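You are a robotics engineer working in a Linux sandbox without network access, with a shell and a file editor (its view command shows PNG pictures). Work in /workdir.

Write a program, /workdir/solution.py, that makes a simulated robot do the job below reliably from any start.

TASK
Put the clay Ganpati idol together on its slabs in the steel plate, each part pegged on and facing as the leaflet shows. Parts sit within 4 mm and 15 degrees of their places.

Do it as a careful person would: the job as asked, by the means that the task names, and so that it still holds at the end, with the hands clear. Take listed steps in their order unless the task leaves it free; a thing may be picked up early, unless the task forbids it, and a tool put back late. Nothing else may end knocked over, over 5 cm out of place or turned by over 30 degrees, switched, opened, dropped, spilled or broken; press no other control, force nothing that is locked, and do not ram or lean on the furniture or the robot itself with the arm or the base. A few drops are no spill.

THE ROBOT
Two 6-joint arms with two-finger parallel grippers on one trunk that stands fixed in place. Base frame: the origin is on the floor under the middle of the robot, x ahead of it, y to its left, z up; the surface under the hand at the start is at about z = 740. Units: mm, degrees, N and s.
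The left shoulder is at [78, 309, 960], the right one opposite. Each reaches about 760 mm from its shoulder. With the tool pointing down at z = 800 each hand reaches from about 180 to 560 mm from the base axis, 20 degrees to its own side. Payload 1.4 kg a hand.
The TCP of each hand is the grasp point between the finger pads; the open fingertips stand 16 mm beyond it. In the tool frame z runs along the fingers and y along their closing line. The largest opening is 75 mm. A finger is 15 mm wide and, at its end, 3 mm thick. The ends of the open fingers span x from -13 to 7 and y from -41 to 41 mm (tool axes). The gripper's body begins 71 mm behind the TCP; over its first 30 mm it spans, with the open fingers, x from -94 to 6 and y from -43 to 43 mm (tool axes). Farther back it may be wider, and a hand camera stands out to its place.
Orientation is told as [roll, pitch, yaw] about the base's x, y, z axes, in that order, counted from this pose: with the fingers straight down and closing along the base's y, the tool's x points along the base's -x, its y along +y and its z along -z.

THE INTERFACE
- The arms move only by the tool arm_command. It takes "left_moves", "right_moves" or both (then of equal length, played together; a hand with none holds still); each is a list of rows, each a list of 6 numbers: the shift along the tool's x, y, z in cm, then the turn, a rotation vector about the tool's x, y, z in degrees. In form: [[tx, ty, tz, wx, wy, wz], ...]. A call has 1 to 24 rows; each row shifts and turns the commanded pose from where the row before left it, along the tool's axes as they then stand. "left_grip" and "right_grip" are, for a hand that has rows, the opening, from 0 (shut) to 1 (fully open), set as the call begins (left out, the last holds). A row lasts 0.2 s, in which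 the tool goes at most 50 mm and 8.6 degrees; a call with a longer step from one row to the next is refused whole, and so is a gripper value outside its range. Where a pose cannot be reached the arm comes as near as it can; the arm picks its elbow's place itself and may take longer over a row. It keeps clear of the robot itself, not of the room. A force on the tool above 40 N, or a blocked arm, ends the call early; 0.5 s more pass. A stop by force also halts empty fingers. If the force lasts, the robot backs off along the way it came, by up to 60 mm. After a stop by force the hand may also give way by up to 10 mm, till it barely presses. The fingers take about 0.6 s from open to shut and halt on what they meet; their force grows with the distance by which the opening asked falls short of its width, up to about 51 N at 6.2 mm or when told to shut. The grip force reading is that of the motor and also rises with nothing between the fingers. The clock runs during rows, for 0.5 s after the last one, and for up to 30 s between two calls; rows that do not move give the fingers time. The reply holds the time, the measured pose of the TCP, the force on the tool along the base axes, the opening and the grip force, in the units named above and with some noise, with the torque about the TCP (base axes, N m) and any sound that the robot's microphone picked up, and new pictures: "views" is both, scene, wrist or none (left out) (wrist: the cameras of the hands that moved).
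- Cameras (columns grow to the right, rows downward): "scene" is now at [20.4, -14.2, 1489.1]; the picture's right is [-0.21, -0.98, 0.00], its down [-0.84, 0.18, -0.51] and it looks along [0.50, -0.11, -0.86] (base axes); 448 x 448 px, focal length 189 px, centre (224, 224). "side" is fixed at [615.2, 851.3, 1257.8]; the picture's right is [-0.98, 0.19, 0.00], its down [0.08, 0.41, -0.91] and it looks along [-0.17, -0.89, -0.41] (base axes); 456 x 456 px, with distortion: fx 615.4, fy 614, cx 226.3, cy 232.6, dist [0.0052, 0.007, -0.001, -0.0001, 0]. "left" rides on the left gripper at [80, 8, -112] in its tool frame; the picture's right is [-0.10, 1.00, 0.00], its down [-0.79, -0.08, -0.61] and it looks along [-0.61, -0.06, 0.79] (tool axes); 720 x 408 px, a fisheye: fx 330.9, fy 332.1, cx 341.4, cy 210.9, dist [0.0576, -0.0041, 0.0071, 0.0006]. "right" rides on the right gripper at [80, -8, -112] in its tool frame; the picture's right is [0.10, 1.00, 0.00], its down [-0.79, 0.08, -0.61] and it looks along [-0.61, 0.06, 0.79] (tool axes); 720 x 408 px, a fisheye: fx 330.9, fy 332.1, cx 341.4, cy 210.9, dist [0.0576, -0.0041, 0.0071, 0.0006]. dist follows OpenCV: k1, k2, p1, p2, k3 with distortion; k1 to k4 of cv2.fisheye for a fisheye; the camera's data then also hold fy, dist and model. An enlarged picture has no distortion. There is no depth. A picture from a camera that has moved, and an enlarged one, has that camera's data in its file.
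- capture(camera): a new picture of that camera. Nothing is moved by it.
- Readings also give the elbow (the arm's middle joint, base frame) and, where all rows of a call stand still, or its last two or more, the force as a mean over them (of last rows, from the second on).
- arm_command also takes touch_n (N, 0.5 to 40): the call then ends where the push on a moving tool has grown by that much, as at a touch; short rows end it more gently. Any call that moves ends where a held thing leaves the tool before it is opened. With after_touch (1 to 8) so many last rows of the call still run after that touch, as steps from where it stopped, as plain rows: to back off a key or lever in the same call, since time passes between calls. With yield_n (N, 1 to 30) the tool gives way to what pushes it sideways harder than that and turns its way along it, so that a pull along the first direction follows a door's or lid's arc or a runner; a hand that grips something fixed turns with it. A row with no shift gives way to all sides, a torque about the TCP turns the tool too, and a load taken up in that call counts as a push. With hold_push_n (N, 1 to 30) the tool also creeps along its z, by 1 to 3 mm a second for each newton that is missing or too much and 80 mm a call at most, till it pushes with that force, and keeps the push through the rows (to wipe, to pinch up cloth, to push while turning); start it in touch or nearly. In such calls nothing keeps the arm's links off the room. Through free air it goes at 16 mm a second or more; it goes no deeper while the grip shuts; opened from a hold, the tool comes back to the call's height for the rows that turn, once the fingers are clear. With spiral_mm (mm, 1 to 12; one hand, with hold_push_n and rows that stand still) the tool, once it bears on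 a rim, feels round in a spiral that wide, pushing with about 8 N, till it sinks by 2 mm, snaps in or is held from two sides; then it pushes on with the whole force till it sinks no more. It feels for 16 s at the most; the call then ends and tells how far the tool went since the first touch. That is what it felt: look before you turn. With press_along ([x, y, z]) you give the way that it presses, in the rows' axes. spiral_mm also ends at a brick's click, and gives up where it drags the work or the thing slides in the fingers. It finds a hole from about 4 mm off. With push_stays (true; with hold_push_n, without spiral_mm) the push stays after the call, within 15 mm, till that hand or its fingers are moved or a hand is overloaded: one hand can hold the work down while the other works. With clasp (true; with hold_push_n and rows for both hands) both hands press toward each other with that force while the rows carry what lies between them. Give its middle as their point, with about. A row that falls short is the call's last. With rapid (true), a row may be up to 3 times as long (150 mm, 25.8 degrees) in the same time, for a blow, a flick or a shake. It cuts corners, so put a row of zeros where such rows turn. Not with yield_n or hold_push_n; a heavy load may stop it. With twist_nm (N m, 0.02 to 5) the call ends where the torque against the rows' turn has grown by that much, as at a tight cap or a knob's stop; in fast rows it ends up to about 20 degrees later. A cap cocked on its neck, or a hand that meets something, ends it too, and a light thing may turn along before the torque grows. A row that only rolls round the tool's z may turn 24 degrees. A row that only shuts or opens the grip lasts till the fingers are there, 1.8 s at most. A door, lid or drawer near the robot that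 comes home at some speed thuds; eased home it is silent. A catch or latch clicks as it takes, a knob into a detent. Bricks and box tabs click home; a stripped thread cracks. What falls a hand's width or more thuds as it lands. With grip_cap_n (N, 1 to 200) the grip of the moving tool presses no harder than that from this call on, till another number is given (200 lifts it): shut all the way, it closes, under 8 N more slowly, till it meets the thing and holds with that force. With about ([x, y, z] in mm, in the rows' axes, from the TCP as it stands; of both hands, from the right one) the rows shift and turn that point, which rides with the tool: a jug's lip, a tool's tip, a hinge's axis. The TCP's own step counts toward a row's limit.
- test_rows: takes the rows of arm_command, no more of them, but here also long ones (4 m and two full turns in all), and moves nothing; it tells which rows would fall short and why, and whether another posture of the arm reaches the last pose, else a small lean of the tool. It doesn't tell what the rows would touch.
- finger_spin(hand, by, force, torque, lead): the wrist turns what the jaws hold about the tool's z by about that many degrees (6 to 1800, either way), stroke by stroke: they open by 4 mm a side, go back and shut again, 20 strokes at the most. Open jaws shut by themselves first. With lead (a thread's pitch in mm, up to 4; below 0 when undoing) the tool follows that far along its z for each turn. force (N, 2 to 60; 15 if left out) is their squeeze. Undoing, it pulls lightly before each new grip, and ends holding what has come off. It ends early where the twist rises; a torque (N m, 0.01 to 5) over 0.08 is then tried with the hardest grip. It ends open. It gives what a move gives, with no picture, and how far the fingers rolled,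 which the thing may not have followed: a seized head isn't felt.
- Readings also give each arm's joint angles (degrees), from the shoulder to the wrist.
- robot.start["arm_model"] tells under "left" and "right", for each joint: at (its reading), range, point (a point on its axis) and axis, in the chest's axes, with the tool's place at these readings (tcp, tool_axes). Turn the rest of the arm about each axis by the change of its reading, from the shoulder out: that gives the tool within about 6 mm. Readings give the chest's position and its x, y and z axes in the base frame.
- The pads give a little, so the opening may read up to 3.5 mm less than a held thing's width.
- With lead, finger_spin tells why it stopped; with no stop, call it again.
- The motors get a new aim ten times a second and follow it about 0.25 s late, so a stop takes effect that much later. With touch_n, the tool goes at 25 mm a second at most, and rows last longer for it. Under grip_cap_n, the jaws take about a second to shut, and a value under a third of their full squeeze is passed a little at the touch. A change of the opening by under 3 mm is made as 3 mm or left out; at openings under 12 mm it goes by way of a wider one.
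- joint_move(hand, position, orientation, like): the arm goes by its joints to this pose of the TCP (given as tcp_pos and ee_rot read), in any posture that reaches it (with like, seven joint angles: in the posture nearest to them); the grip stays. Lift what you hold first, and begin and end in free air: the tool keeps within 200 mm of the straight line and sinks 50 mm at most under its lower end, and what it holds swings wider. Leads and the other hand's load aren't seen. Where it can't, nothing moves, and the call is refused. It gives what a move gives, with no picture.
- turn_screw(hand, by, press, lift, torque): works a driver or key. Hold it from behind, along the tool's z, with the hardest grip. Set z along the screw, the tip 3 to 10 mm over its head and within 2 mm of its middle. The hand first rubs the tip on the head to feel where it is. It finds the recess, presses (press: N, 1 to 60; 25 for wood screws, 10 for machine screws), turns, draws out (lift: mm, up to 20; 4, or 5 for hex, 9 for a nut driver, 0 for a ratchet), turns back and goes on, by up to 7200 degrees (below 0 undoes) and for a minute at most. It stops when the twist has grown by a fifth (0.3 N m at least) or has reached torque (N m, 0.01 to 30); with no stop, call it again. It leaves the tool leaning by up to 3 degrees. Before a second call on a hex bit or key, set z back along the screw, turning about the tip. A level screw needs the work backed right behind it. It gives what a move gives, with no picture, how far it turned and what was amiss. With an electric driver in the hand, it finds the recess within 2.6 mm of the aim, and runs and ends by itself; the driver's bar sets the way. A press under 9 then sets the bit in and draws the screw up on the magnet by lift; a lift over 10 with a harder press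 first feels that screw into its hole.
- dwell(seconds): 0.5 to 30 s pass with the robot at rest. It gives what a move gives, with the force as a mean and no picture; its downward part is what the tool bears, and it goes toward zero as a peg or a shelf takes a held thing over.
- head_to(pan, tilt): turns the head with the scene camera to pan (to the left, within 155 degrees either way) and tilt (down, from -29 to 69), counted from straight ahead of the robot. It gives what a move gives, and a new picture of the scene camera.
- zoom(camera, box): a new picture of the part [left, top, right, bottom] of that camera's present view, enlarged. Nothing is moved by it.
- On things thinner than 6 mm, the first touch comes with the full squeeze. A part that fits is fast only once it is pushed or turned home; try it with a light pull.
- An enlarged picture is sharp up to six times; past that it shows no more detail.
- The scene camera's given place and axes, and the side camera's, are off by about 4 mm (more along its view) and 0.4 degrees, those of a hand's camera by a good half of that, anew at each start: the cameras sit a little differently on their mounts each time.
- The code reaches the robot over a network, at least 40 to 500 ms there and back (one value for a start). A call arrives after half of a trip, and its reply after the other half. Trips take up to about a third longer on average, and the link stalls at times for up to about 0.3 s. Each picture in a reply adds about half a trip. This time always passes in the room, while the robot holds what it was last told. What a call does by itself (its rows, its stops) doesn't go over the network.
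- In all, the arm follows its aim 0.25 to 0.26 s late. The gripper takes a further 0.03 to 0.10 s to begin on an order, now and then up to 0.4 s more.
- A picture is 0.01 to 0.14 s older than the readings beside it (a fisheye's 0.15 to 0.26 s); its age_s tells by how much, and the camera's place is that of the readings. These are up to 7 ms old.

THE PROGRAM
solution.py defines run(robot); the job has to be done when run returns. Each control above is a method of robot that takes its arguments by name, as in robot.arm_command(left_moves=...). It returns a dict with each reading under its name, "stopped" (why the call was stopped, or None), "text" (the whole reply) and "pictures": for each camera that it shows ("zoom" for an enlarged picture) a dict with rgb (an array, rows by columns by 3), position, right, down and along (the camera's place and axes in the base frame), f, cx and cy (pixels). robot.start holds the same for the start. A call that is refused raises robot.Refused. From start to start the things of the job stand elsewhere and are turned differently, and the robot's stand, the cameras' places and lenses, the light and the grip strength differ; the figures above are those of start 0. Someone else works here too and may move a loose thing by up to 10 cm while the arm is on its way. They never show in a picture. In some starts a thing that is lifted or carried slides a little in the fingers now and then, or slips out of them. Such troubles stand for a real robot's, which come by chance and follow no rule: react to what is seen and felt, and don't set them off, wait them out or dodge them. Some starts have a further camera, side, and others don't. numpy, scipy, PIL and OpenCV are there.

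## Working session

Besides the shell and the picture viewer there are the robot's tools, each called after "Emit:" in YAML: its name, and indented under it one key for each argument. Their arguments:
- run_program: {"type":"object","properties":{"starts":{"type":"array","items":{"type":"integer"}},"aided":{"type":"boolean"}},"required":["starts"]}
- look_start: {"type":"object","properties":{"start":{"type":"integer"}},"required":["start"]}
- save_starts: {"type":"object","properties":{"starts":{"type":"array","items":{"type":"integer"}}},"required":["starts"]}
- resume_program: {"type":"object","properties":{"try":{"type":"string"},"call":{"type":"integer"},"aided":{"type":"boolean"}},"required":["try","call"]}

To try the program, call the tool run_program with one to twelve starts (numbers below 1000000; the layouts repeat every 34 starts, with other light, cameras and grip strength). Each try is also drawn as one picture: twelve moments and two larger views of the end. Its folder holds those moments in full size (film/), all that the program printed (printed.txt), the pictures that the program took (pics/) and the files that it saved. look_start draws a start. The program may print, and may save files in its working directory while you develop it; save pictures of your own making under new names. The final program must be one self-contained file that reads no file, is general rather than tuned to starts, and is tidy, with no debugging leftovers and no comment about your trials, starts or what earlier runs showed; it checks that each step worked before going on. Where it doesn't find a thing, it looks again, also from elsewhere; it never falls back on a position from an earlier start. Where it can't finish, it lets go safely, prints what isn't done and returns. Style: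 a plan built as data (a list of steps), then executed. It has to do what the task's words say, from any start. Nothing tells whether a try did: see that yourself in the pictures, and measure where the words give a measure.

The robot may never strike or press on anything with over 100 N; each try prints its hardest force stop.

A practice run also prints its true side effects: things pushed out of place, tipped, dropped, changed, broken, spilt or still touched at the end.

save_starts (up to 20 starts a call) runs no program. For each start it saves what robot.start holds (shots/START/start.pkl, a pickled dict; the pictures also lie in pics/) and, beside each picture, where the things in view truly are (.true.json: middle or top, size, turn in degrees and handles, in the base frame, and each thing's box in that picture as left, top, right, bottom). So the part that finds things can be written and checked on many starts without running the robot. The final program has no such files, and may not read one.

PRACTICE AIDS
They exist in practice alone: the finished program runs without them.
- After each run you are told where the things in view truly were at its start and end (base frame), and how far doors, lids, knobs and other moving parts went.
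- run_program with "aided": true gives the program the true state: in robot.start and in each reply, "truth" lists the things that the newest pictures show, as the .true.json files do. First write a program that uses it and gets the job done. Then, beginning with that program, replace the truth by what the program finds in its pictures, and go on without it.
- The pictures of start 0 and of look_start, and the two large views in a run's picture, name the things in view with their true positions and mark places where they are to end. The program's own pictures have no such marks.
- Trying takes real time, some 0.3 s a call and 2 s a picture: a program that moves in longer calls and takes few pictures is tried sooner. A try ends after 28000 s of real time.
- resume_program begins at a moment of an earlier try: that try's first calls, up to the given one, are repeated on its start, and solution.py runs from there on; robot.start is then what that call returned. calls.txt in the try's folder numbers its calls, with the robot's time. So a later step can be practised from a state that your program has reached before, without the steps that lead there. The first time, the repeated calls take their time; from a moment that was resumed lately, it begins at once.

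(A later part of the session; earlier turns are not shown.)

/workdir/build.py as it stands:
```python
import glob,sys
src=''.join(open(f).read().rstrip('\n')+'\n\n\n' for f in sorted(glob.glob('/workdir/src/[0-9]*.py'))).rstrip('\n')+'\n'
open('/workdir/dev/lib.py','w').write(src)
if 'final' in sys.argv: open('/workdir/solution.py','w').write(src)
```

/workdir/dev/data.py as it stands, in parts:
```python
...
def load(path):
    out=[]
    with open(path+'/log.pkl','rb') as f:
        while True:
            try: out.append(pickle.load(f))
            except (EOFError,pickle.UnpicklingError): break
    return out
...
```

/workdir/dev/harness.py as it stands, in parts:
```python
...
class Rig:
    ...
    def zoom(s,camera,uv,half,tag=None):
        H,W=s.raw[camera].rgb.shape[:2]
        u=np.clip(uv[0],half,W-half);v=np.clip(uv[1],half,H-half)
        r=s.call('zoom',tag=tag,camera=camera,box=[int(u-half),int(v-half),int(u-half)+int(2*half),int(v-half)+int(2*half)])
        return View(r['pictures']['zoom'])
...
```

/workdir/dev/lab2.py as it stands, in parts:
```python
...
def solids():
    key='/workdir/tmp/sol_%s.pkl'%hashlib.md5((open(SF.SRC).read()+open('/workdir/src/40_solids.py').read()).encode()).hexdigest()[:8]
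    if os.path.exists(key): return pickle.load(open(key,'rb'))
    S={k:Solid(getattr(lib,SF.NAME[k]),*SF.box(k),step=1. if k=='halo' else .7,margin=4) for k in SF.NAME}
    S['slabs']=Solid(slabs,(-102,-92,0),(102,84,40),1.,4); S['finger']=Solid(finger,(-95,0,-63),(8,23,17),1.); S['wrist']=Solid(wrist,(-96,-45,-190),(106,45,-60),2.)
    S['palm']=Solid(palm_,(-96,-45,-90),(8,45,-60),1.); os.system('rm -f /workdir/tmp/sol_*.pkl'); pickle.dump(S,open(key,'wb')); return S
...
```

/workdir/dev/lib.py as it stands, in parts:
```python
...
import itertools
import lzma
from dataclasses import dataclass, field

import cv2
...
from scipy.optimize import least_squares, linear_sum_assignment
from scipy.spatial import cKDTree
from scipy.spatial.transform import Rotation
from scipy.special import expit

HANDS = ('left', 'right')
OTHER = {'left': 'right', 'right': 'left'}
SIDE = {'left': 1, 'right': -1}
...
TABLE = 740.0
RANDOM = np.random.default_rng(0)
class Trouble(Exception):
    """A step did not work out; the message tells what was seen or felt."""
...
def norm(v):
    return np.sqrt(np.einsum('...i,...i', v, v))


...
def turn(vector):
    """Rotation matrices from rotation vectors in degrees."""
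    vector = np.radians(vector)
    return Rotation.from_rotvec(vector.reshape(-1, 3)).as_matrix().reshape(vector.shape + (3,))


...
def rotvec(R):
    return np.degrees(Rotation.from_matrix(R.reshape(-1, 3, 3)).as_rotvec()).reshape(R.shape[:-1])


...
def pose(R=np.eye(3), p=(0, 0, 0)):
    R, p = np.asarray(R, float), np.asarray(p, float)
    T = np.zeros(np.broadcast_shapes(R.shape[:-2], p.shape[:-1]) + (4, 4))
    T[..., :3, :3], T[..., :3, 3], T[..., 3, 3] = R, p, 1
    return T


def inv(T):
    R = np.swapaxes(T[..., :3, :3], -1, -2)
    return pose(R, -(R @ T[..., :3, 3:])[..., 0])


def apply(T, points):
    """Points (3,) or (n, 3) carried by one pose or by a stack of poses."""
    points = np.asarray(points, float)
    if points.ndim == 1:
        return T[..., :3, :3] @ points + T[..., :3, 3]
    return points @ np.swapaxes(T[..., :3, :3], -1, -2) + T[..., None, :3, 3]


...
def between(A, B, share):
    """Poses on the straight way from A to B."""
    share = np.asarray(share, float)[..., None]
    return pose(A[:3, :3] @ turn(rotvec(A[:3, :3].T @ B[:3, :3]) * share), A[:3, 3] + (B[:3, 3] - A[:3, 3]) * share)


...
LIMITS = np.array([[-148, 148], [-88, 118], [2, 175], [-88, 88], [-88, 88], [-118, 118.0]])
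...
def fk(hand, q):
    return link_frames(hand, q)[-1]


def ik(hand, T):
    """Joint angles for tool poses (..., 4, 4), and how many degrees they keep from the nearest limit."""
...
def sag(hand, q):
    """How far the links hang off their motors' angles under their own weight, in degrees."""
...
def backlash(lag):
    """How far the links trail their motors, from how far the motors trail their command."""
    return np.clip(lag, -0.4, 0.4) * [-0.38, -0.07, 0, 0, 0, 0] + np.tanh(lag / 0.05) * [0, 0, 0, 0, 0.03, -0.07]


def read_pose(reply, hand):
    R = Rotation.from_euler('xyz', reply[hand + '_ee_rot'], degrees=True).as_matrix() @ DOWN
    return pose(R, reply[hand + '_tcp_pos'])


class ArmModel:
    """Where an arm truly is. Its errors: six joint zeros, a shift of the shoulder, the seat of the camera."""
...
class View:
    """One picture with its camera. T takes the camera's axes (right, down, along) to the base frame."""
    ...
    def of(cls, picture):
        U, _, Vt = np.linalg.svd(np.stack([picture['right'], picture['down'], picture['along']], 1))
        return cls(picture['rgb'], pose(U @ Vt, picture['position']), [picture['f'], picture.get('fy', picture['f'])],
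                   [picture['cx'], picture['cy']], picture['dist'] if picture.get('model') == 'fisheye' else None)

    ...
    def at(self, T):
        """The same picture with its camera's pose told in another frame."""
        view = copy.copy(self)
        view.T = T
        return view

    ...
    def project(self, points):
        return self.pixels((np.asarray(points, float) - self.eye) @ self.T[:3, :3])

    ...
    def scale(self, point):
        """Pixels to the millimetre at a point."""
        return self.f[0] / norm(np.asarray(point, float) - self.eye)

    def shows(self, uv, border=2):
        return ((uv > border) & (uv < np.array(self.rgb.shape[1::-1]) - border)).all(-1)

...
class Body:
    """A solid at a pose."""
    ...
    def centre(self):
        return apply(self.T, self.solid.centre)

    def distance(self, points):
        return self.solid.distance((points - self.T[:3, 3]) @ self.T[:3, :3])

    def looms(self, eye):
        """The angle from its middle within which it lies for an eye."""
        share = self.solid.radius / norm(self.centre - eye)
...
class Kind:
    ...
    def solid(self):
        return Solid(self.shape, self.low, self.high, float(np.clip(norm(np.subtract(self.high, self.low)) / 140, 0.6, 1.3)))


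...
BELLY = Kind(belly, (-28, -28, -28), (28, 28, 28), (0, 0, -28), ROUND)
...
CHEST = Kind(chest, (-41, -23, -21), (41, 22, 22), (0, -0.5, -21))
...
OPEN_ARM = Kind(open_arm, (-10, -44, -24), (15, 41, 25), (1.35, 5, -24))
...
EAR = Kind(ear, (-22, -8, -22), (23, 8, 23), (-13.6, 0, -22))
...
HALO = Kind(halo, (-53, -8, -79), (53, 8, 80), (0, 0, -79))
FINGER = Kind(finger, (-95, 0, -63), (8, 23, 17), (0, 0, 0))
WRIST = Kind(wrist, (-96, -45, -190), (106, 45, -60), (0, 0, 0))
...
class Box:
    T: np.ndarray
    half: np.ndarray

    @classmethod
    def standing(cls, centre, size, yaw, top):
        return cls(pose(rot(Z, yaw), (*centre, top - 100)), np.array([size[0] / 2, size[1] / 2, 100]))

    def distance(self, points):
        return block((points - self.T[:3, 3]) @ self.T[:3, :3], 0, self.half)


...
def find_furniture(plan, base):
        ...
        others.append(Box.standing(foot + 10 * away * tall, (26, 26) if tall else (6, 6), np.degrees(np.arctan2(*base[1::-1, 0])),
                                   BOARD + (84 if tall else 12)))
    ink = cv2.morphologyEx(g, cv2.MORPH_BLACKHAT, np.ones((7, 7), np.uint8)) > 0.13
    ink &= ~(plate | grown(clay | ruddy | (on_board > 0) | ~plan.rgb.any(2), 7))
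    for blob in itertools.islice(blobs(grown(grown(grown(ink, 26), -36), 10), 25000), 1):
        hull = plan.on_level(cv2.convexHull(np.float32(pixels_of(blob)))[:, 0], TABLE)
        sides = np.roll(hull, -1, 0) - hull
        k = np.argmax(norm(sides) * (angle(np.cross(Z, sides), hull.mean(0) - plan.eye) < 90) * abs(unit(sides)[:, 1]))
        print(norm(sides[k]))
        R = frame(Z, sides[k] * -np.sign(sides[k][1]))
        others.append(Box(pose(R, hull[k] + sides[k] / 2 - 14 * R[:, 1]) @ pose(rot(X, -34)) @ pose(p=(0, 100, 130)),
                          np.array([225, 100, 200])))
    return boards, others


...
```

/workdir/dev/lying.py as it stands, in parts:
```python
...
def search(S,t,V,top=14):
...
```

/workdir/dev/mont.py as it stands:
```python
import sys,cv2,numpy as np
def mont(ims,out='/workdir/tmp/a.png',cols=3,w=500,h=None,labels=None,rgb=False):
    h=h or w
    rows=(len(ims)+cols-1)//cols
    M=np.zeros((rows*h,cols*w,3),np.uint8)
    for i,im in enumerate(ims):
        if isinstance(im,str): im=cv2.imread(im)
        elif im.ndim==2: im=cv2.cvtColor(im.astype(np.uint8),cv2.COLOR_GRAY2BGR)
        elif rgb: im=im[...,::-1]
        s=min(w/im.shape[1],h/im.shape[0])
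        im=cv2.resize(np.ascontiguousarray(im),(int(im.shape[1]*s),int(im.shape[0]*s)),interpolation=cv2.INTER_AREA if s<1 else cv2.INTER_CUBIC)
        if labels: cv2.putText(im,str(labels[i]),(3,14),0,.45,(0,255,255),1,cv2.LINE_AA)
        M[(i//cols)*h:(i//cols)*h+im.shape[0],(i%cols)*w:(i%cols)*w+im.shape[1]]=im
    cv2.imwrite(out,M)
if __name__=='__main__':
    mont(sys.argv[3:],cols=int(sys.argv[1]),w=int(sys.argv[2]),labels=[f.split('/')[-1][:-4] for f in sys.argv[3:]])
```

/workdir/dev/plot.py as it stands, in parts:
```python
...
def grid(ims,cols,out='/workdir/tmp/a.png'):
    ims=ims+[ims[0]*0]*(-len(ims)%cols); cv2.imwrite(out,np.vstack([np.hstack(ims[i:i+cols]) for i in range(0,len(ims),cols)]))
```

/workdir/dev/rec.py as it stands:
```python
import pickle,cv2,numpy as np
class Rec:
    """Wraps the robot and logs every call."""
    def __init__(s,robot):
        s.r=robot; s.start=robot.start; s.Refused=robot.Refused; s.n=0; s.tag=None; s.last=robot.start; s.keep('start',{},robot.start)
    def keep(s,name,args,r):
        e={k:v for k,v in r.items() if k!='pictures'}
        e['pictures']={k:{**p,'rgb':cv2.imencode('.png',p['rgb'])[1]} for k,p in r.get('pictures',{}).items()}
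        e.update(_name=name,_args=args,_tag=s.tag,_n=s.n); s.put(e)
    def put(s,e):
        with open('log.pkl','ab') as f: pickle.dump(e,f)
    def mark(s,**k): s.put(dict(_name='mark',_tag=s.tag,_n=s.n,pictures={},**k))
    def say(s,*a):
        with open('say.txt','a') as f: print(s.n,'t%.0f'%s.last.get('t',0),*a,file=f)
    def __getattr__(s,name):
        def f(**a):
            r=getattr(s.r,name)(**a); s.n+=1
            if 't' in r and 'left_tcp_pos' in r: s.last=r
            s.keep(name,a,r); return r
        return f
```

View /workdir/tmp/a.png

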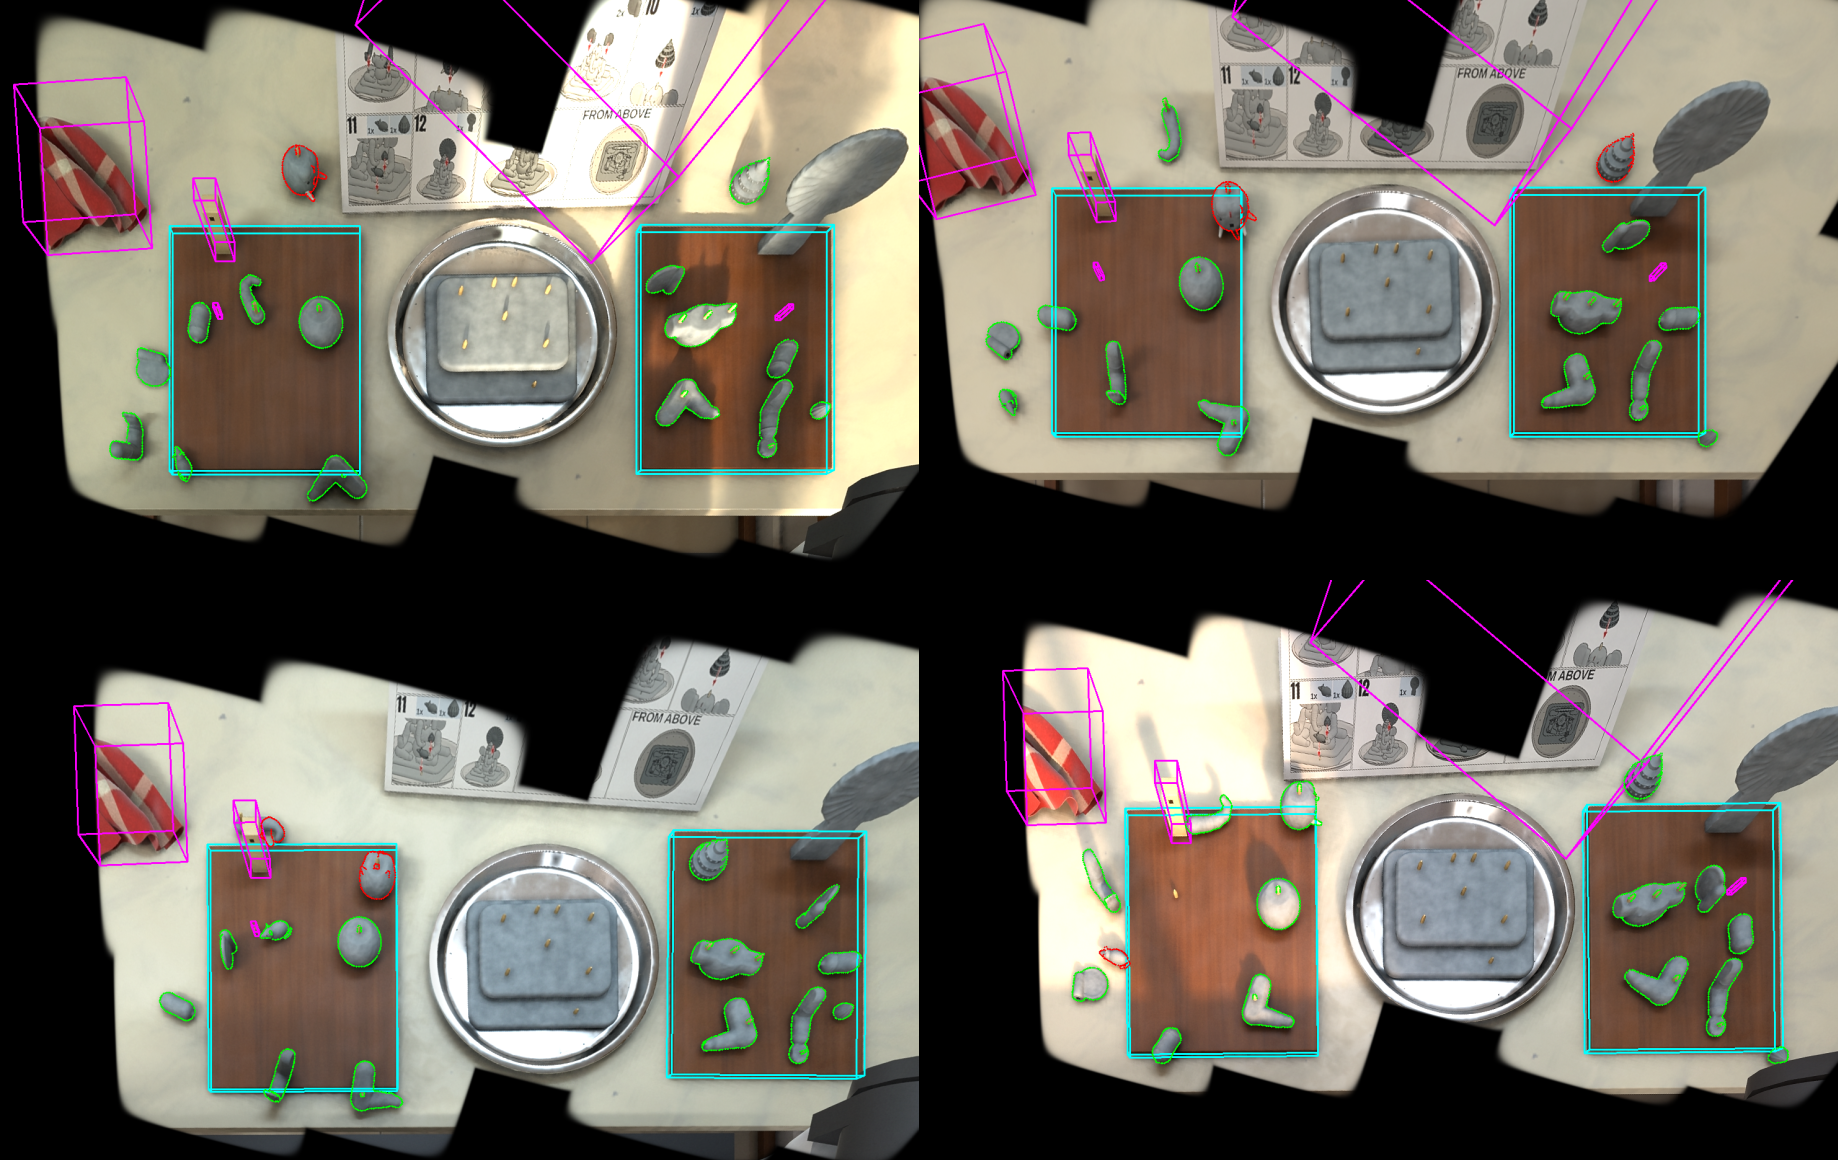

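```bash
cd /workdir; cat dev/data.py; ls shots/0 shots/0/pics; python - <<'E'
import json
for s in (0,1):
    t=json.load(open(f'shots/{s}/pics/000_scene.true.json'))
    t=t if isinstance(t,list) else t.get('things',t)
    for e in t: print({k:v for k,v in e.items() if k!='box'})
E
```

```text
import sys,pickle,time; sys.path.insert(0,'/workdir/dev')
from lib import *
from mont import mont
np.set_printoptions(precision=1,suppress=True,linewidth=200)
STARTS=[0,1,3,4,5,6,7,10,14,15,17,19]
KIND={1:'belly',2:'chest',3:'rleg',4:'bless',5:'bolster',6:'ear',7:'lleg',8:'open',9:'bolster',10:'ear',11:'head',12:'trunk',13:'crown',14:'modak',15:'mouse',16:'halo'}
def mkview(d,img=True): return View(cv2.imdecode(d['png'],1) if img else None,d['T'],d['f'],d['c'])
def start_data(s):
    D=pickle.load(open(f'/workdir/tmp/views_{s}.pkl','rb')); t=D['truth']; o=t[8]
    c=np.array(o['centre'])+rot(Z,o['yaw']+90)@[236,-13,0]
    D['truth']=t+[dict(name='halo',centre=[c[0],c[1],831],yaw=o['yaw'],tilt=0)]
    return D
def upright(v,c,half,size=300,up=Z):
    c=np.asarray(c,float); z=unit(c-v.eye); R=frame(z,np.cross(z,up))
    f=size/2/half*norm(c-v.eye); K=np.array([[f,0,size/2-.5],[0,f,size/2-.5],[0,0,1]]); K0=np.array([[v.f[0],0,v.c[0]-.5],[0,v.f[1],v.c[1]-.5],[0,0,1]])
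    im=cv2.warpPerspective(cv2.GaussianBlur(v.rgb,(0,0),max(.3,v.f[0]/f*.4)),K@R.T@v.T[:3,:3]@np.linalg.inv(K0),(size,size))
    return View(im,pose(R,v.eye),f,(size/2,size/2))
def load(path):
    out=[]
    with open(path+'/log.pkl','rb') as f:
        while True:
            try: out.append(pickle.load(f))
            except (EOFError,pickle.UnpicklingError): break
    return out
def vw(e,k=None):
    p=e['pictures'][k or next(iter(e['pictures']))]; return View.of({**p,'rgb':cv2.imdecode(p['rgb'],1)})
shots/0:
pics
start.pkl

shots/0/pics:
000_left.json
000_left.png
000_left.true.json
000_right.json
000_right.png
000_right.true.json
000_scene.json
000_scene.png
000_scene.true.json
000_side.json
000_side.png
000_side.true.json
{'name': 'idol base', 'centre': [475.0, -196.0, 760.0], 'size': [300.0, 300.0, 40.0], 'yaw': -89.0, 'tilt': 0, 'foot_top_z': [740.0, 780.0]}
{'name': 'belly ball', 'centre': [478.0, 40.0, 780.0], 'size': [56.0, 56.0, 56.0], 'yaw': -90.0, 'tilt': 0, 'foot_top_z': [752.0, 808.0]}
{'name': 'chest piece', 'centre': [479.0, -447.0, 773.0], 'size': [81.0, 44.0, 42.0], 'yaw': -78.0, 'tilt': 0, 'foot_top_z': [752.0, 794.0]}
{'name': 'right leg', 'centre': [274.0, 16.0, 759.0], 'size': [65.0, 70.0, 34.0], 'yaw': 156.0, 'tilt': 25, 'foot_top_z': [726.0, 793.0]}
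{'name': 'blessing arm', 'centre': [333.0, 289.0, 764.0], 'size': [23.0, 64.0, 48.0], 'yaw': 82.0, 'tilt': 0, 'foot_top_z': [740.0, 788.0]}
{'name': 'bolster', 'centre': [485.0, 199.0, 763.0], 'size': [46.0, 23.0, 21.0], 'yaw': -9.0, 'tilt': 0, 'foot_top_z': [752.0, 773.0]}
{'name': 'ear', 'centre': [435.0, 265.0, 745.0], 'size': [43.0, 15.0, 44.0], 'yaw': 167.0, 'tilt': 94, 'foot_top_z': [733.0, 757.0]}
{'name': 'left leg', 'centre': [372.0, -429.0, 769.0], 'size': [65.0, 70.0, 34.0], 'yaw': 33.0, 'tilt': 0, 'foot_top_z': [752.0, 786.0]}
{'name': 'open-handed arm', 'centre': [353.0, -543.0, 776.0], 'size': [23.0, 82.0, 48.0], 'yaw': -90.0, 'tilt': 0, 'foot_top_z': [752.0, 800.0]}
{'name': 'bolster', 'centre': [438.0, -559.0, 763.0], 'size': [46.0, 23.0, 21.0], 'yaw': -23.0, 'tilt': 0, 'foot_top_z': [752.0, 773.0]}
{'name': 'ear', 'centre': [533.0, -400.0, 773.0], 'size': [43.0, 15.0, 44.0], 'yaw': 99.0, 'tilt': 6, 'foot_top_z': [749.0, 797.0]}
{'name': 'elephant head', 'centre': [685.0, 66.0, 767.0], 'size': [45.0, 52.0, 53.0], 'yaw': -27.0, 'tilt': 0, 'foot_top_z': [740.0, 793.0]}
{'name': 'trunk', 'centre': [516.0, 125.0, 768.0], 'size': [38.0, 40.0, 61.0], 'yaw': -61.0, 'tilt': 101, 'foot_top_z': [741.0, 795.0]}
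{'name': 'crown', 'centre': [679.0, -526.0, 762.0], 'size': [43.0, 43.0, 44.0], 'yaw': -91.0, 'tilt': 0, 'foot_top_z': [740.0, 784.0]}
{'name': 'little modak', 'centre': [372.0, -610.0, 763.0], 'size': [19.0, 19.0, 22.0], 'yaw': 117.0, 'tilt': 0, 'foot_top_z': [752.0, 774.0]}
{'name': 'little mouse', 'centre': [303.0, 221.0, 761.0], 'size': [40.0, 18.0, 19.0], 'yaw': -162.0, 'tilt': 0, 'foot_top_z': [752.0, 771.0]}
{'name': 'idol base', 'centre': [518.0, -149.0, 760.0], 'size': [300.0, 300.0, 40.0], 'yaw': -88.0, 'tilt': 0, 'foot_top_z': [740.0, 780.0]}
{'name': 'belly ball', 'centre': [528.0, 90.0, 780.0], 'size': [56.0, 56.0, 56.0], 'yaw': -90.0, 'tilt': 0, 'foot_top_z': [752.0, 808.0]}
{'name': 'chest piece', 'centre': [496.0, -403.0, 773.0], 'size': [81.0, 44.0, 42.0], 'yaw': -98.0, 'tilt': 0, 'foot_top_z': [752.0, 794.0]}
{'name': 'right leg', 'centre': [348.0, 61.0, 769.0], 'size': [65.0, 70.0, 34.0], 'yaw': 89.0, 'tilt': 0, 'foot_top_z': [752.0, 786.0]}
{'name': 'blessing arm', 'centre': [411.0, 201.0, 776.0], 'size': [23.0, 64.0, 48.0], 'yaw': -90.0, 'tilt': 0, 'foot_top_z': [752.0, 800.0]}
{'name': 'bolster', 'centre': [492.0, 280.0, 763.0], 'size': [46.0, 23.0, 21.0], 'yaw': -97.0, 'tilt': 0, 'foot_top_z': [752.0, 773.0]}
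{'name': 'ear', 'centre': [476.0, 359.0, 745.0], 'size': [43.0, 15.0, 44.0], 'yaw': -39.0, 'tilt': 94, 'foot_top_z': [733.0, 757.0]}
{'name': 'left leg', 'centre': [407.0, -387.0, 769.0], 'size': [65.0, 70.0, 34.0], 'yaw': -96.0, 'tilt': 0, 'foot_top_z': [752.0, 786.0]}
{'name': 'open-handed arm', 'centre': [402.0, -481.0, 776.0], 'size': [23.0, 82.0, 48.0], 'yaw': -90.0, 'tilt': 0, 'foot_top_z': [752.0, 800.0]}
{'name': 'bolster', 'centre': [490.0, -530.0, 763.0], 'size': [46.0, 23.0, 21.0], 'yaw': -86.0, 'tilt': 0, 'foot_top_z': [752.0, 773.0]}
{'name': 'ear', 'centre': [589.0, -457.0, 773.0], 'size': [43.0, 15.0, 44.0], 'yaw': -93.0, 'tilt': 6, 'foot_top_z': [749.0, 797.0]}
{'name': 'elephant head', 'centre': [626.0, 53.0, 778.0], 'size': [45.0, 52.0, 53.0], 'yaw': -85.0, 'tilt': 0, 'foot_top_z': [752.0, 805.0]}
{'name': 'trunk', 'centre': [744.0, 140.0, 756.0], 'size': [38.0, 40.0, 61.0], 'yaw': 104.0, 'tilt': 101, 'foot_top_z': [729.0, 783.0]}
{'name': 'crown', 'centre': [706.0, -455.0, 762.0], 'size': [43.0, 43.0, 44.0], 'yaw': -130.0, 'tilt': 0, 'foot_top_z': [740.0, 784.0]}
{'name': 'little modak', 'centre': [341.0, -579.0, 751.0], 'size': [19.0, 19.0, 22.0], 'yaw': -126.0, 'tilt': 0, 'foot_top_z': [740.0, 762.0]}
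{'name': 'little mouse', 'centre': [387.0, 348.0, 749.0], 'size': [40.0, 18.0, 19.0], 'yaw': 25.0, 'tilt': 0, 'foot_top_z': [740.0, 759.0]}
```

```bash
cd /workdir; python - <<'E'
import sys,glob,json; sys.path.insert(0,'dev')
from data import *
seen=0
for d in sorted(glob.glob('runs/0*'))[::-1]:
    try: L=load(d)
    except Exception: continue
    for e in L:
        if e['_name']=='test_rows' and seen<2: print(d,e['text'][:600],[k for k in e if k[0]!='_']); seen+=1
    if seen>=2: break
for s in range(20):
    t=json.load(open(f'shots/{s}/pics/000_scene.true.json')); t=t if isinstance(t,list) else t.get('things',t)
    print(s,[(e['name'][-7:],e['tilt']) for e in t if e['tilt']>7])
E
tail -1 tmp/tr.txt; ls runs | tail -3
```

```text
runs/012_start9 every row is in reach ['stopped', 'text', 'every row is in reach', 'truth', 'pictures']
runs/012_start5 every row is in reach ['stopped', 'text', 'every row is in reach', 'truth', 'pictures']
0 [('ght leg', 25), ('ear', 94), ('trunk', 101)]
1 [('ear', 94), ('trunk', 101)]
2 [('ear', 94), ('nt head', 10), ('trunk', 101)]
3 [('trunk', 88)]
4 [('ght leg', 36), ('trunk', 101)]
5 [('bolster', 23), ('ear', 116), ('trunk', 61)]
6 [('ght leg', 18), ('ear', 94), ('trunk', 101)]
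7 [('ear', 94), ('trunk', 77), ('e modak', 44), ('e mouse', 19)]
8 [('trunk', 101)]
9 [('ear', 94), ('trunk', 101)]
10 [('bolster', 27), ('ear', 94), ('trunk', 101), ('e modak', 47)]
11 [('bolster', 25), ('ear', 93), ('trunk', 54)]
12 [('trunk', 101)]
13 [('trunk', 88)]
14 [('ear', 94), ('nt head', 27), ('trunk', 53)]
15 [('ght leg', 21), ('ear', 94), ('trunk', 69)]
16 [('trunk', 105)]
17 [('trunk', 101)]
18 [('ght leg', 24), ('ear', 94), ('trunk', 101), ('e mouse', 106)]
19 [('ear', 94), ('trunk', 101)]
7650 818s [0.0559 0.3668]
012_start9
013_start5
013_start9
```

View /workdir/start0/pics/000_side.png

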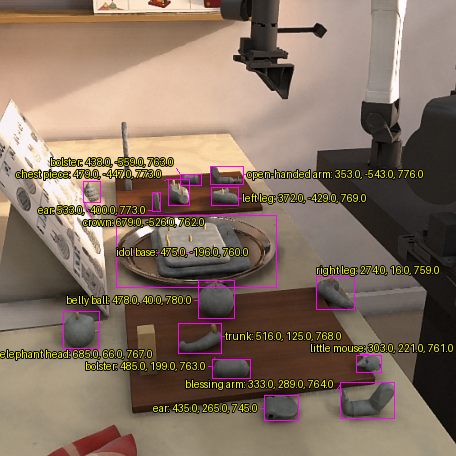

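```bash
cd /workdir; cat > src/52_room.py <<'E'

# ======================================================================== keeping clear of things

ROOMY = 16.0
UPPER_ARM = np.linspace([0, 0, 60, 50], [0, 0, 264, 50], 5)
FOREARM = np.linspace([20, 0, 50, 45], [245, 0, 60, 45], 6)
WRIST_MOTORS = np.array([[-44, 0, -215, 42], [-95, 0, -195, 45.0]])
TABLE_TOP = Box.standing((600, 0), (1200, 3000), 0, TABLE)
WALL = Box(pose(p=(500, -950, 1000)), np.array([1000, 200, 1000]))
ROBOT_BODY = [Box.standing((0, 0), (220, 740), 0, 960), Box(pose(p=(0, 0, 1200)), np.array([110, 150, 400]))]


@dataclass(eq=False)
class Balls:
    """An obstacle made of balls (x, y, z, radius)."""
    balls: np.ndarray

    def __post_init__(self):
        self.centre = self.balls[:, :3].mean(0)
        self.radius = (norm(self.balls[:, :3] - self.centre) + self.balls[:, 3]).max()

    def distance(self, points):
        return (cdist(points, self.balls[:, :3]) - self.balls[:, 3]).min(1)


def thinned(points, count):
    return points[np.random.default_rng(0).permutation(len(points))[:count]]


@functools.cache
def balls_round(solid, slack, growth=0.0):
    """A few balls that cover a solid. They stand out by slack, and by more with the distance from its origin."""
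    cells = thinned(np.argwhere(solid.grid < -0.4), 60000)
    centres, depth = solid.low + cells * solid.step, -solid.grid[tuple(cells.T)]
    ridge = depth > ndimage.maximum_filter(-solid.grid, 3)[tuple(cells.T)] - 0.7 * solid.step
    balls = thinned(np.c_[centres, depth + slack + growth * norm(centres)][ridge], 1500)
    covers = cdist(balls[:, :3], thinned(solid.points, 2000)) < balls[:, 3:]
    chosen = []
    while covers.sum(1).max() > 1:
        chosen.append(covers.sum(1).argmax())
        covers = covers[:, ~covers[chosen[-1]]]
    return balls[chosen]


def carried(T, balls):
    centres = balls[..., :3] @ np.swapaxes(T[..., :3, :3], -1, -2) + T[..., None, :3, 3]
    return np.concatenate([centres, np.broadcast_to(balls[..., 3:], (*centres.shape[:-1], 1))], -1)


def hand_balls(gap, fine=True):
    """The gripper in the tool's axes, for one opening or for many."""
    slack = (0.6, 0.05) if fine else (6.0, 0.06)
    finger = balls_round(FINGER.solid, *slack) + np.multiply.outer(gap, [[0, 0.5, 0, 0]])
    body = np.r_[balls_round(WRIST.solid, *slack), WRIST_MOTORS]
    return np.concatenate([finger, finger * [1, -1, 1, 1], np.broadcast_to(body, np.shape(gap) + body.shape)], -2)


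def hand_bodies(tool, gap):
    finger = pose(p=(0, gap / 2, 0))
    return [Body(WRIST.solid, tool), Body(FINGER.solid, tool @ finger),
            Body(FINGER.solid, tool @ np.diag([1.0, -1, 1, 1]) @ finger)]


def clearance(obstacles, balls, most=ROOMY):
    """The least gap between obstacles and each set of balls (..., n, 4), up to a most."""
    centres, radii = np.ascontiguousarray(balls[..., :3]).reshape(-1, 3), balls[..., 3].ravel()
    gaps = np.full(len(radii), float(most))
    low, high = (centres - radii[:, None]).min(0, initial=1e4), (centres + radii[:, None]).max(0, initial=-1e4)
    for obstacle in obstacles:
        if norm(np.clip(obstacle.centre, low, high) - obstacle.centre) < obstacle.radius + most:
            near = np.flatnonzero(norm(centres - obstacle.centre) - radii < obstacle.radius + most)
            gaps[near] = np.minimum(gaps[near], obstacle.distance(centres[near]) - radii[near])
    return gaps.reshape(balls.shape[:-1]).min(-1)


def joint_line(a, b):
    return np.linspace(a, b, int(norm((b - a) * [1.2, 1.2, 1, 0.6, 0.5, 0.3]) / 1.6) + 2)[1:]


def find_path(start, goal, free, hints, tries=250):
    """Joint angles that lead from start to goal through free ones, by two trees that grow toward each other."""
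    def grow(tree, target):
        branch = min(tree, key=lambda branch: norm(branch[-1] - target))
        line = joint_line(branch[-1], target)
        reached = np.argmin(np.r_[free(line), False])
        if reached == len(line) or reached > 4:
            tree.append([*branch, line[-1] if reached == len(line) else line[reached - 3]])
        return reached == len(line)

    trees = [[[start]], [[goal]]]
    if grow(trees[0], goal):
        return joint_line(start, goal)
    for tree, targets in zip(trees, hints):
        for target in targets:
            grow(tree, target)
    for k in range(tries):
        mine, other = trees[k % 2], trees[1 - k % 2]
        if k > 1:
            grow(mine, np.clip(start + RANDOM.random() * (goal - start) + RANDOM.normal(0, 12 + k / 5, 6), *LIMITS.T))
        if grow(other, mine[-1][-1]):
            corners = trees[0][-1] + trees[1][-1][-2::-1]
            path = [start]
            while len(corners) > 1:
                corners = corners[next(n for n in range(len(corners) - 1, 0, -1)
                                       if n == 1 or free(joint_line(corners[0], corners[n])).all()):]
                path += list(joint_line(path[-1], corners[0]))
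            return np.array(path[1:])
    return None
E
python - <<'E'
import re
p='src/10_geometry.py'; s=open(p).read()
s=s.replace("from scipy.spatial import cKDTree\n","from scipy.spatial import cKDTree\nfrom scipy.spatial.distance import cdist\n").replace("import lzma\n","import lzma\nimport re\n")
open(p,'w').write(s)
p='src/40_solids.py'; s=open(p).read()
s=s.replace('''        return apply(self.T, self.solid.centre)

''','''        return apply(self.T, self.solid.centre)

    @property
    def radius(self):
        return self.solid.radius

''')
open(p,'w').write(s)
p='src/48_survey.py'; s=open(p).read()
s=s.replace('''    half: np.ndarray

''','''    half: np.ndarray

    def __post_init__(self):
        self.centre, self.radius = self.T[:3, 3], norm(self.half)

''').replace("        print(norm(sides[k]))\n","")
open(p,'w').write(s)
E
cat > src/60_arm.py <<'E'

# ======================================================================== driving one arm

STILL = [0.0] * 6
PARKED = np.array([100, -10, 105, 75, 0, 0.0])


def stations_along(poses, mm):
    """Poses, a row apart, that lead from the first of the given ones through the others."""
    def rows(A, B):
        return max(norm(B[:3, 3] - A[:3, 3]) / mm, norm(rotvec(A[:3, :3].T @ B[:3, :3])) / min(8.0, mm / 4))

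    stations = [poses[0]]
    for here, beyond in zip(poses[1:], [*poses[2:], None]):
        if beyond is None or rows(stations[-1], beyond) > 1:
            count = max(1, int(np.ceil(rows(stations[-1], here))))
            stations += list(between(stations[-1], here, np.arange(1, count + 1) / count))
    return stations[1:]


def rows_to(aim, stations):
    """The rows that lead from an aim through stations, rounded as the robot takes them, and the aim they end at."""
    rows = []
    for station in stations:
        step = inv(aim) @ station
        rows.append(np.round(np.r_[step[:3, 3] / 10, rotvec(step[:3, :3])], 2))
        aim = aim @ pose(turn(rows[-1][3:]), 10 * rows[-1][:3])
    return [row.tolist() for row in rows], aim


class OutOfReach(Trouble):
    """The robot can't follow a way that was planned for it."""


class Arm:
    """One arm, moved in true joint angles and true poses. aim is the pose that its motors were last told."""

    def __init__(self, robot, hand):
        self.robot, self.hand = robot, hand
        self.lens = View.of(robot.start['pictures'][hand])
        self.aim, self.aim_known = read_pose(robot.start, hand), False
        self.model = ArmModel(hand, inv(self.aim) @ self.lens.T)
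        self.load, self.barred = None, np.zeros((0, 6))
        self.note(robot.start)

    def note(self, reply):
        self.reply, self.motors = reply, ik(self.hand, read_pose(reply, self.hand))[0]
        self.gap = reply[self.hand + '_finger_gap']
        self.force = np.array(reply.get(self.hand + '_mean force', reply[self.hand + '_ft_force']))
        return reply

    @property
    def lag(self):
        return ik(self.hand, self.aim)[0] - self.motors

    @property
    def posture(self):
        return self.motors + sag(self.hand, self.motors) + backlash(self.lag)

    @property
    def q(self):
        return self.posture + self.model.zeros

    @property
    def tool(self):
        return self.model.tool(self.q)

    def solve(self, T):
        """True joint angles for tool poses, and their margin from the limits and from postures that were refused."""
        q, margin = self.model.solve(T)
        return q, np.minimum(margin, norm(q[..., None, :] - self.barred).min(-1, initial=100) - 8)

    def balls(self, q, gap, fine=False):
        """The gripper with its load, and the links above it."""
        links, hand = self.model.links(q), hand_balls(gap, fine)
        if self.load:
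            hand = np.r_[hand, carried(self.load.T, balls_round(self.load.solid, 1.5 if fine else 7.0))]
        return carried(links[6], hand), np.concatenate([carried(links[1], UPPER_ARM), carried(links[2], FOREARM)], -2)

    def obstacles(self, T=None, gap=None):
        """What the other arm has to keep clear of, without the load."""
        q = self.q if T is None else self.model.solve(T)[0]
        tool = self.model.tool(q)
        return [*hand_bodies(tool, self.gap if gap is None else gap),
                Balls(np.r_[self.balls(q, 0)[1], carried(tool, WRIST_MOTORS)])]

    def call(self, rows, grip=None, **options):
        if grip is not None:
            options[self.hand + '_grip'] = float(np.clip(grip / 75, 0, 1))
        return self.note(self.robot.arm_command(**{self.hand + '_moves': rows}, **options))

    def wait(self, rows=3, **options):
        return self.call([STILL] * rows, **options)

    def recover_aim(self):
        """After a stop the robot keeps an aim of its own; telling it the pose that it has makes the aim known."""
        if not self.aim_known:
            reply = self.wait(1)
            try:
                self.note(self.robot.joint_move(hand=self.hand, position=reply[self.hand + '_tcp_pos'],
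                                                orientation=reply[self.hand + '_ee_rot']))
            except self.robot.Refused:
                return
            self.aim, self.aim_known = read_pose(reply, self.hand), True

    def send(self, aims, still=0, mm=40, test=False, **options):
        """Leads the motors' aim through the poses. Gives why the arm was stopped, if it was."""
        stations = stations_along([self.aim, *aims], mm)
        for first in range(0, len(stations), 21):
            rows, aim = rows_to(self.aim, stations[first:first + 21])
            if test:
                self.test(rows, stations[first:first + 21])
            reply = self.call(rows + [STILL] * still * (first + 21 >= len(stations)), **options)
            if reply['stopped'] or 'out of reach' in reply['text']:
                self.aim, self.aim_known = fk(self.hand, self.motors), False
                return reply['stopped'] or 'out of reach'
            self.aim = aim
        return None

    def test(self, rows, stations):
        """Raises OutOfReach, and bars that posture from now on, if one of the rows would fall short."""
        text = self.robot.test_rows(**{self.hand + '_moves': rows})['text']
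        if 'every row is in reach' not in text:
            number = re.search(r'rows? (\d+)', text)
            motors = ik(self.hand, stations[min(int(number[1]), len(rows)) - 1 if number else -1])[0]
            self.barred = np.r_[self.barred, [motors + sag(self.hand, motors) + self.model.zeros]]
            raise OutOfReach(f'the {self.hand} arm cannot go that way')

    def follow(self, path, **options):
        """Goes through true joint angles (n, 6); a stop on the way is a trouble."""
        stopped = self.send(fk(self.hand, self.model.motors(np.asarray(path))), test=True, **options)
        if stopped:
            raise Trouble(f'the {self.hand} arm was stopped on its way: {stopped}')

    def steer(self, T, gain=1.0, **options):
        """A short step toward a true pose that goes on from where the joints have come to rest."""
        miss = self.model.solve(T)[0] - self.q
        return self.send([fk(self.hand, self.motors + self.lag + gain * miss)], **options)

    def look(self, centre, radius):
        """An enlarged picture of a ball round a point; None if the camera doesn't see it."""
        view = enlarge(self.robot, self.hand, self.lens.at(self.tool @ self.model.mount), centre, radius)
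        if view is None:
            return None
        self.motors = ik(self.hand, view.T @ inv(self.model.nominal_mount))[0]
        return view.at(self.tool @ self.model.mount)


def enlarge(robot, camera, lens, centre, radius):
    height, width = lens.rgb.shape[:2]
    uv = lens.project(centre)
    if not lens.shows(uv):
        return None
    half = int(np.clip(radius * lens.scale(centre), width / 12, height / 2))
    left, top = (int(np.clip(middle - half, 0, size - 2 * half)) for middle, size in zip(uv, (width, height)))
    return View.of(robot.zoom(camera=camera, box=[left, top, left + 2 * half, top + 2 * half])['pictures']['zoom'])
E
python build.py; cat > solution.py <<'E'
import sys; sys.path.insert(0,'/workdir/dev')
from lib import *
from rec import Rec
import pickle
def run(robot):
    r=Rec(robot); A={h:Arm(r,h) for h in HANDS}; g=np.random.default_rng(int(abs(robot.start['left_tcp_pos'][0])*10))
    for h,a in A.items():
        a.recover_aim(); a.follow(joint_line(a.q,PARKED*[SIDE[h],1,1,1,1,1]))
    r.tag='whole'; w=View.of(r.head_to(pan=-10,tilt=58)['pictures']['scene']); r.tag='tile'
    P=np.dstack(np.meshgrid(np.arange(180,860,20),np.arange(-760,560,20),[TABLE],indexing='ij')).reshape(69*0+34,3,-1) if 0 else np.array([(x,y,TABLE) for x in range(180,860,20) for y in range(-760,560,20)])
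    uv=w.project(P); n=0
    for top in np.arange(uv[:,1].min(),uv[:,1].max()-12,62):
        u=uv[(uv[:,1]>=top)&(uv[:,1]<top+75),0]
        for left in np.linspace(u.min(),u.max()-75,int(np.ceil((np.ptp(u)-75)/64))+1):
            l=int(np.clip(left,0,448-75)); t=int(np.clip(top,0,448-75)); r.zoom(camera='scene',box=[l,t,l+75,t+75]); n+=1
    r.say('tiles',n); out=[]
    for rep in range(3):
      for h,a in A.items():
        q=np.array([SIDE[h]*[20,-20,-50][rep],[0,5,10][rep],[115,110,100][rep],55,0,0.]); a.follow(joint_line(a.q,q))
        for _ in range(45):
            while True:
                t=np.array([SIDE[h]*g.uniform(-90,50),g.uniform(-50,70),g.uniform(50,170),g.uniform(-85,85),g.uniform(-85,85),g.uniform(-115,115)])
                Q=np.linspace(a.motors,t,25)[1:]; T=fk(h,Q)
                if ik(h,T)[1].min()>2 and T[:,2,3].min()>750 and T[-1,0,3]>150 and T[-1,2,3]<1100: break
            rows,_=rows_to(a.aim,T); out.append((h,Q,A[OTHER[h]].motors,robot.test_rows(**{h+'_moves':rows})['text']))
        a.follow(joint_line(a.q,PARKED*[SIDE[h],1,1,1,1,1]))
    pickle.dump(out,open('out.pkl','wb'))
E
python - <<'E'
import sys,time; sys.path.insert(0,'dev')
from lib import *
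t=time.time(); print(len(hand_balls(30)),len(hand_balls(30,False)),len(balls_round(FINGER.solid,.6,.05)),time.time()-t)
for k in (BELLY,CHEST,HALO,OPEN_ARM,EAR): t=time.time(); k.solid; t1=time.time(); print(len(balls_round(k.solid,1.5)),len(balls_round(k.solid,7.)),round(t1-t,2),round(time.time()-t1,2))
for S,sl in ((FINGER.solid,(.6,.05)),(WRIST.solid,(.6,.05)),(FINGER.solid,(6.,.06)),(WRIST.solid,(6.,.06)),(HALO.solid,(1.5,))):
    d=Balls(balls_round(S,*sl)).distance(S.points); print(np.percentile(d,[50,95,99.5,100]))
E
```

```text
250 52 96 1.2085652351379395
41 6 0.32 0.05
69 12 0.56 0.12
295 52 0.19 0.28
68 9 0.28 0.08
72 11 0.12 0.09
[-1.76106335  0.43233597  2.13381593  4.93901237]
[-3.57879224  0.49756379  2.52903545  4.02141369]
[-4.99016907 -1.21417294  0.09215896  1.10732727]
[-7.5690168  -1.85662698  0.21356449  2.39567361]
[-0.33933826  1.11615368  2.32821933  3.5833723 ]
```

```bash
cd /workdir; python - <<'E'
p='src/52_room.py'; s=open(p).read()
s=s.replace('''    balls = thinned(np.c_[centres, depth + slack + growth * norm(centres)][ridge], 1500)
    covers = cdist(balls[:, :3], thinned(solid.points, 2000)) < balls[:, 3:]
    chosen = []
    while covers.sum(1).max() > 1:
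        chosen.append(covers.sum(1).argmax())
        covers = covers[:, ~covers[chosen[-1]]]
    return balls[chosen]''','''    balls = thinned(np.c_[centres, depth + slack + growth * norm(centres)][ridge], 2000)
    skin = thinned(solid.points, 6000)
    covers = np.array([norm(skin - ball[:3]) < ball[3] for ball in balls])
    gains, left, chosen = covers.sum(1), np.ones(len(skin), bool), []
    while gains.max() > 2:
        chosen.append(gains.argmax())
        gains -= covers[:, left & covers[chosen[-1]]].sum(1)
        left &= ~covers[chosen[-1]]
    return balls[chosen]''')
s=s.replace("(0.6, 0.05) if fine","(0.6, 0.06) if fine")
open(p,'w').write(s)
p='src/60_arm.py'; s=open(p).read()
s=s.replace("balls_round(self.load.solid, 1.5 if fine else 7.0))]","balls_round(self.load.solid, self.load.radius / 24 if fine else 7))]")
open(p,'w').write(s)
E
python build.py; python - <<'E'
import sys,time; sys.path.insert(0,'/workdir/dev')
from lib import *
t=time.time(); print(len(hand_balls(30)),len(hand_balls(30,False)),len(balls_round(FINGER.solid,.6,.06)),time.time()-t)
for S,sl in ((FINGER.solid,(.6,.06)),(WRIST.solid,(.6,.06)),(HALO.solid,(HALO.solid.radius/24,)),(EAR.solid,(EAR.solid.radius/24,))):
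    B=balls_round(S,*sl); d=Balls(B).distance(S.points); print(len(B),np.percentile(d,[50,95,99.5,100]),d[S.points[:,2]>-5].max(initial=-9))
E
tail -1 tmp/tr.txt
```

```text
252 60 99 1.9754698276519775
99 [-2.14204796 -0.01469204  1.61005479  4.41541922] 0.805926047395733
52 [-4.46310861 -0.65529114  0.72364775  3.22421233] -9.0
141 [-1.74412875 -0.30045999  0.4621927   1.62972682] 1.1897306314561114
103 [-0.65233377  1.01705118  2.27894312  2.7186121 ] 0.275776846161218
8550 916s [0.0478 0.3657]
```

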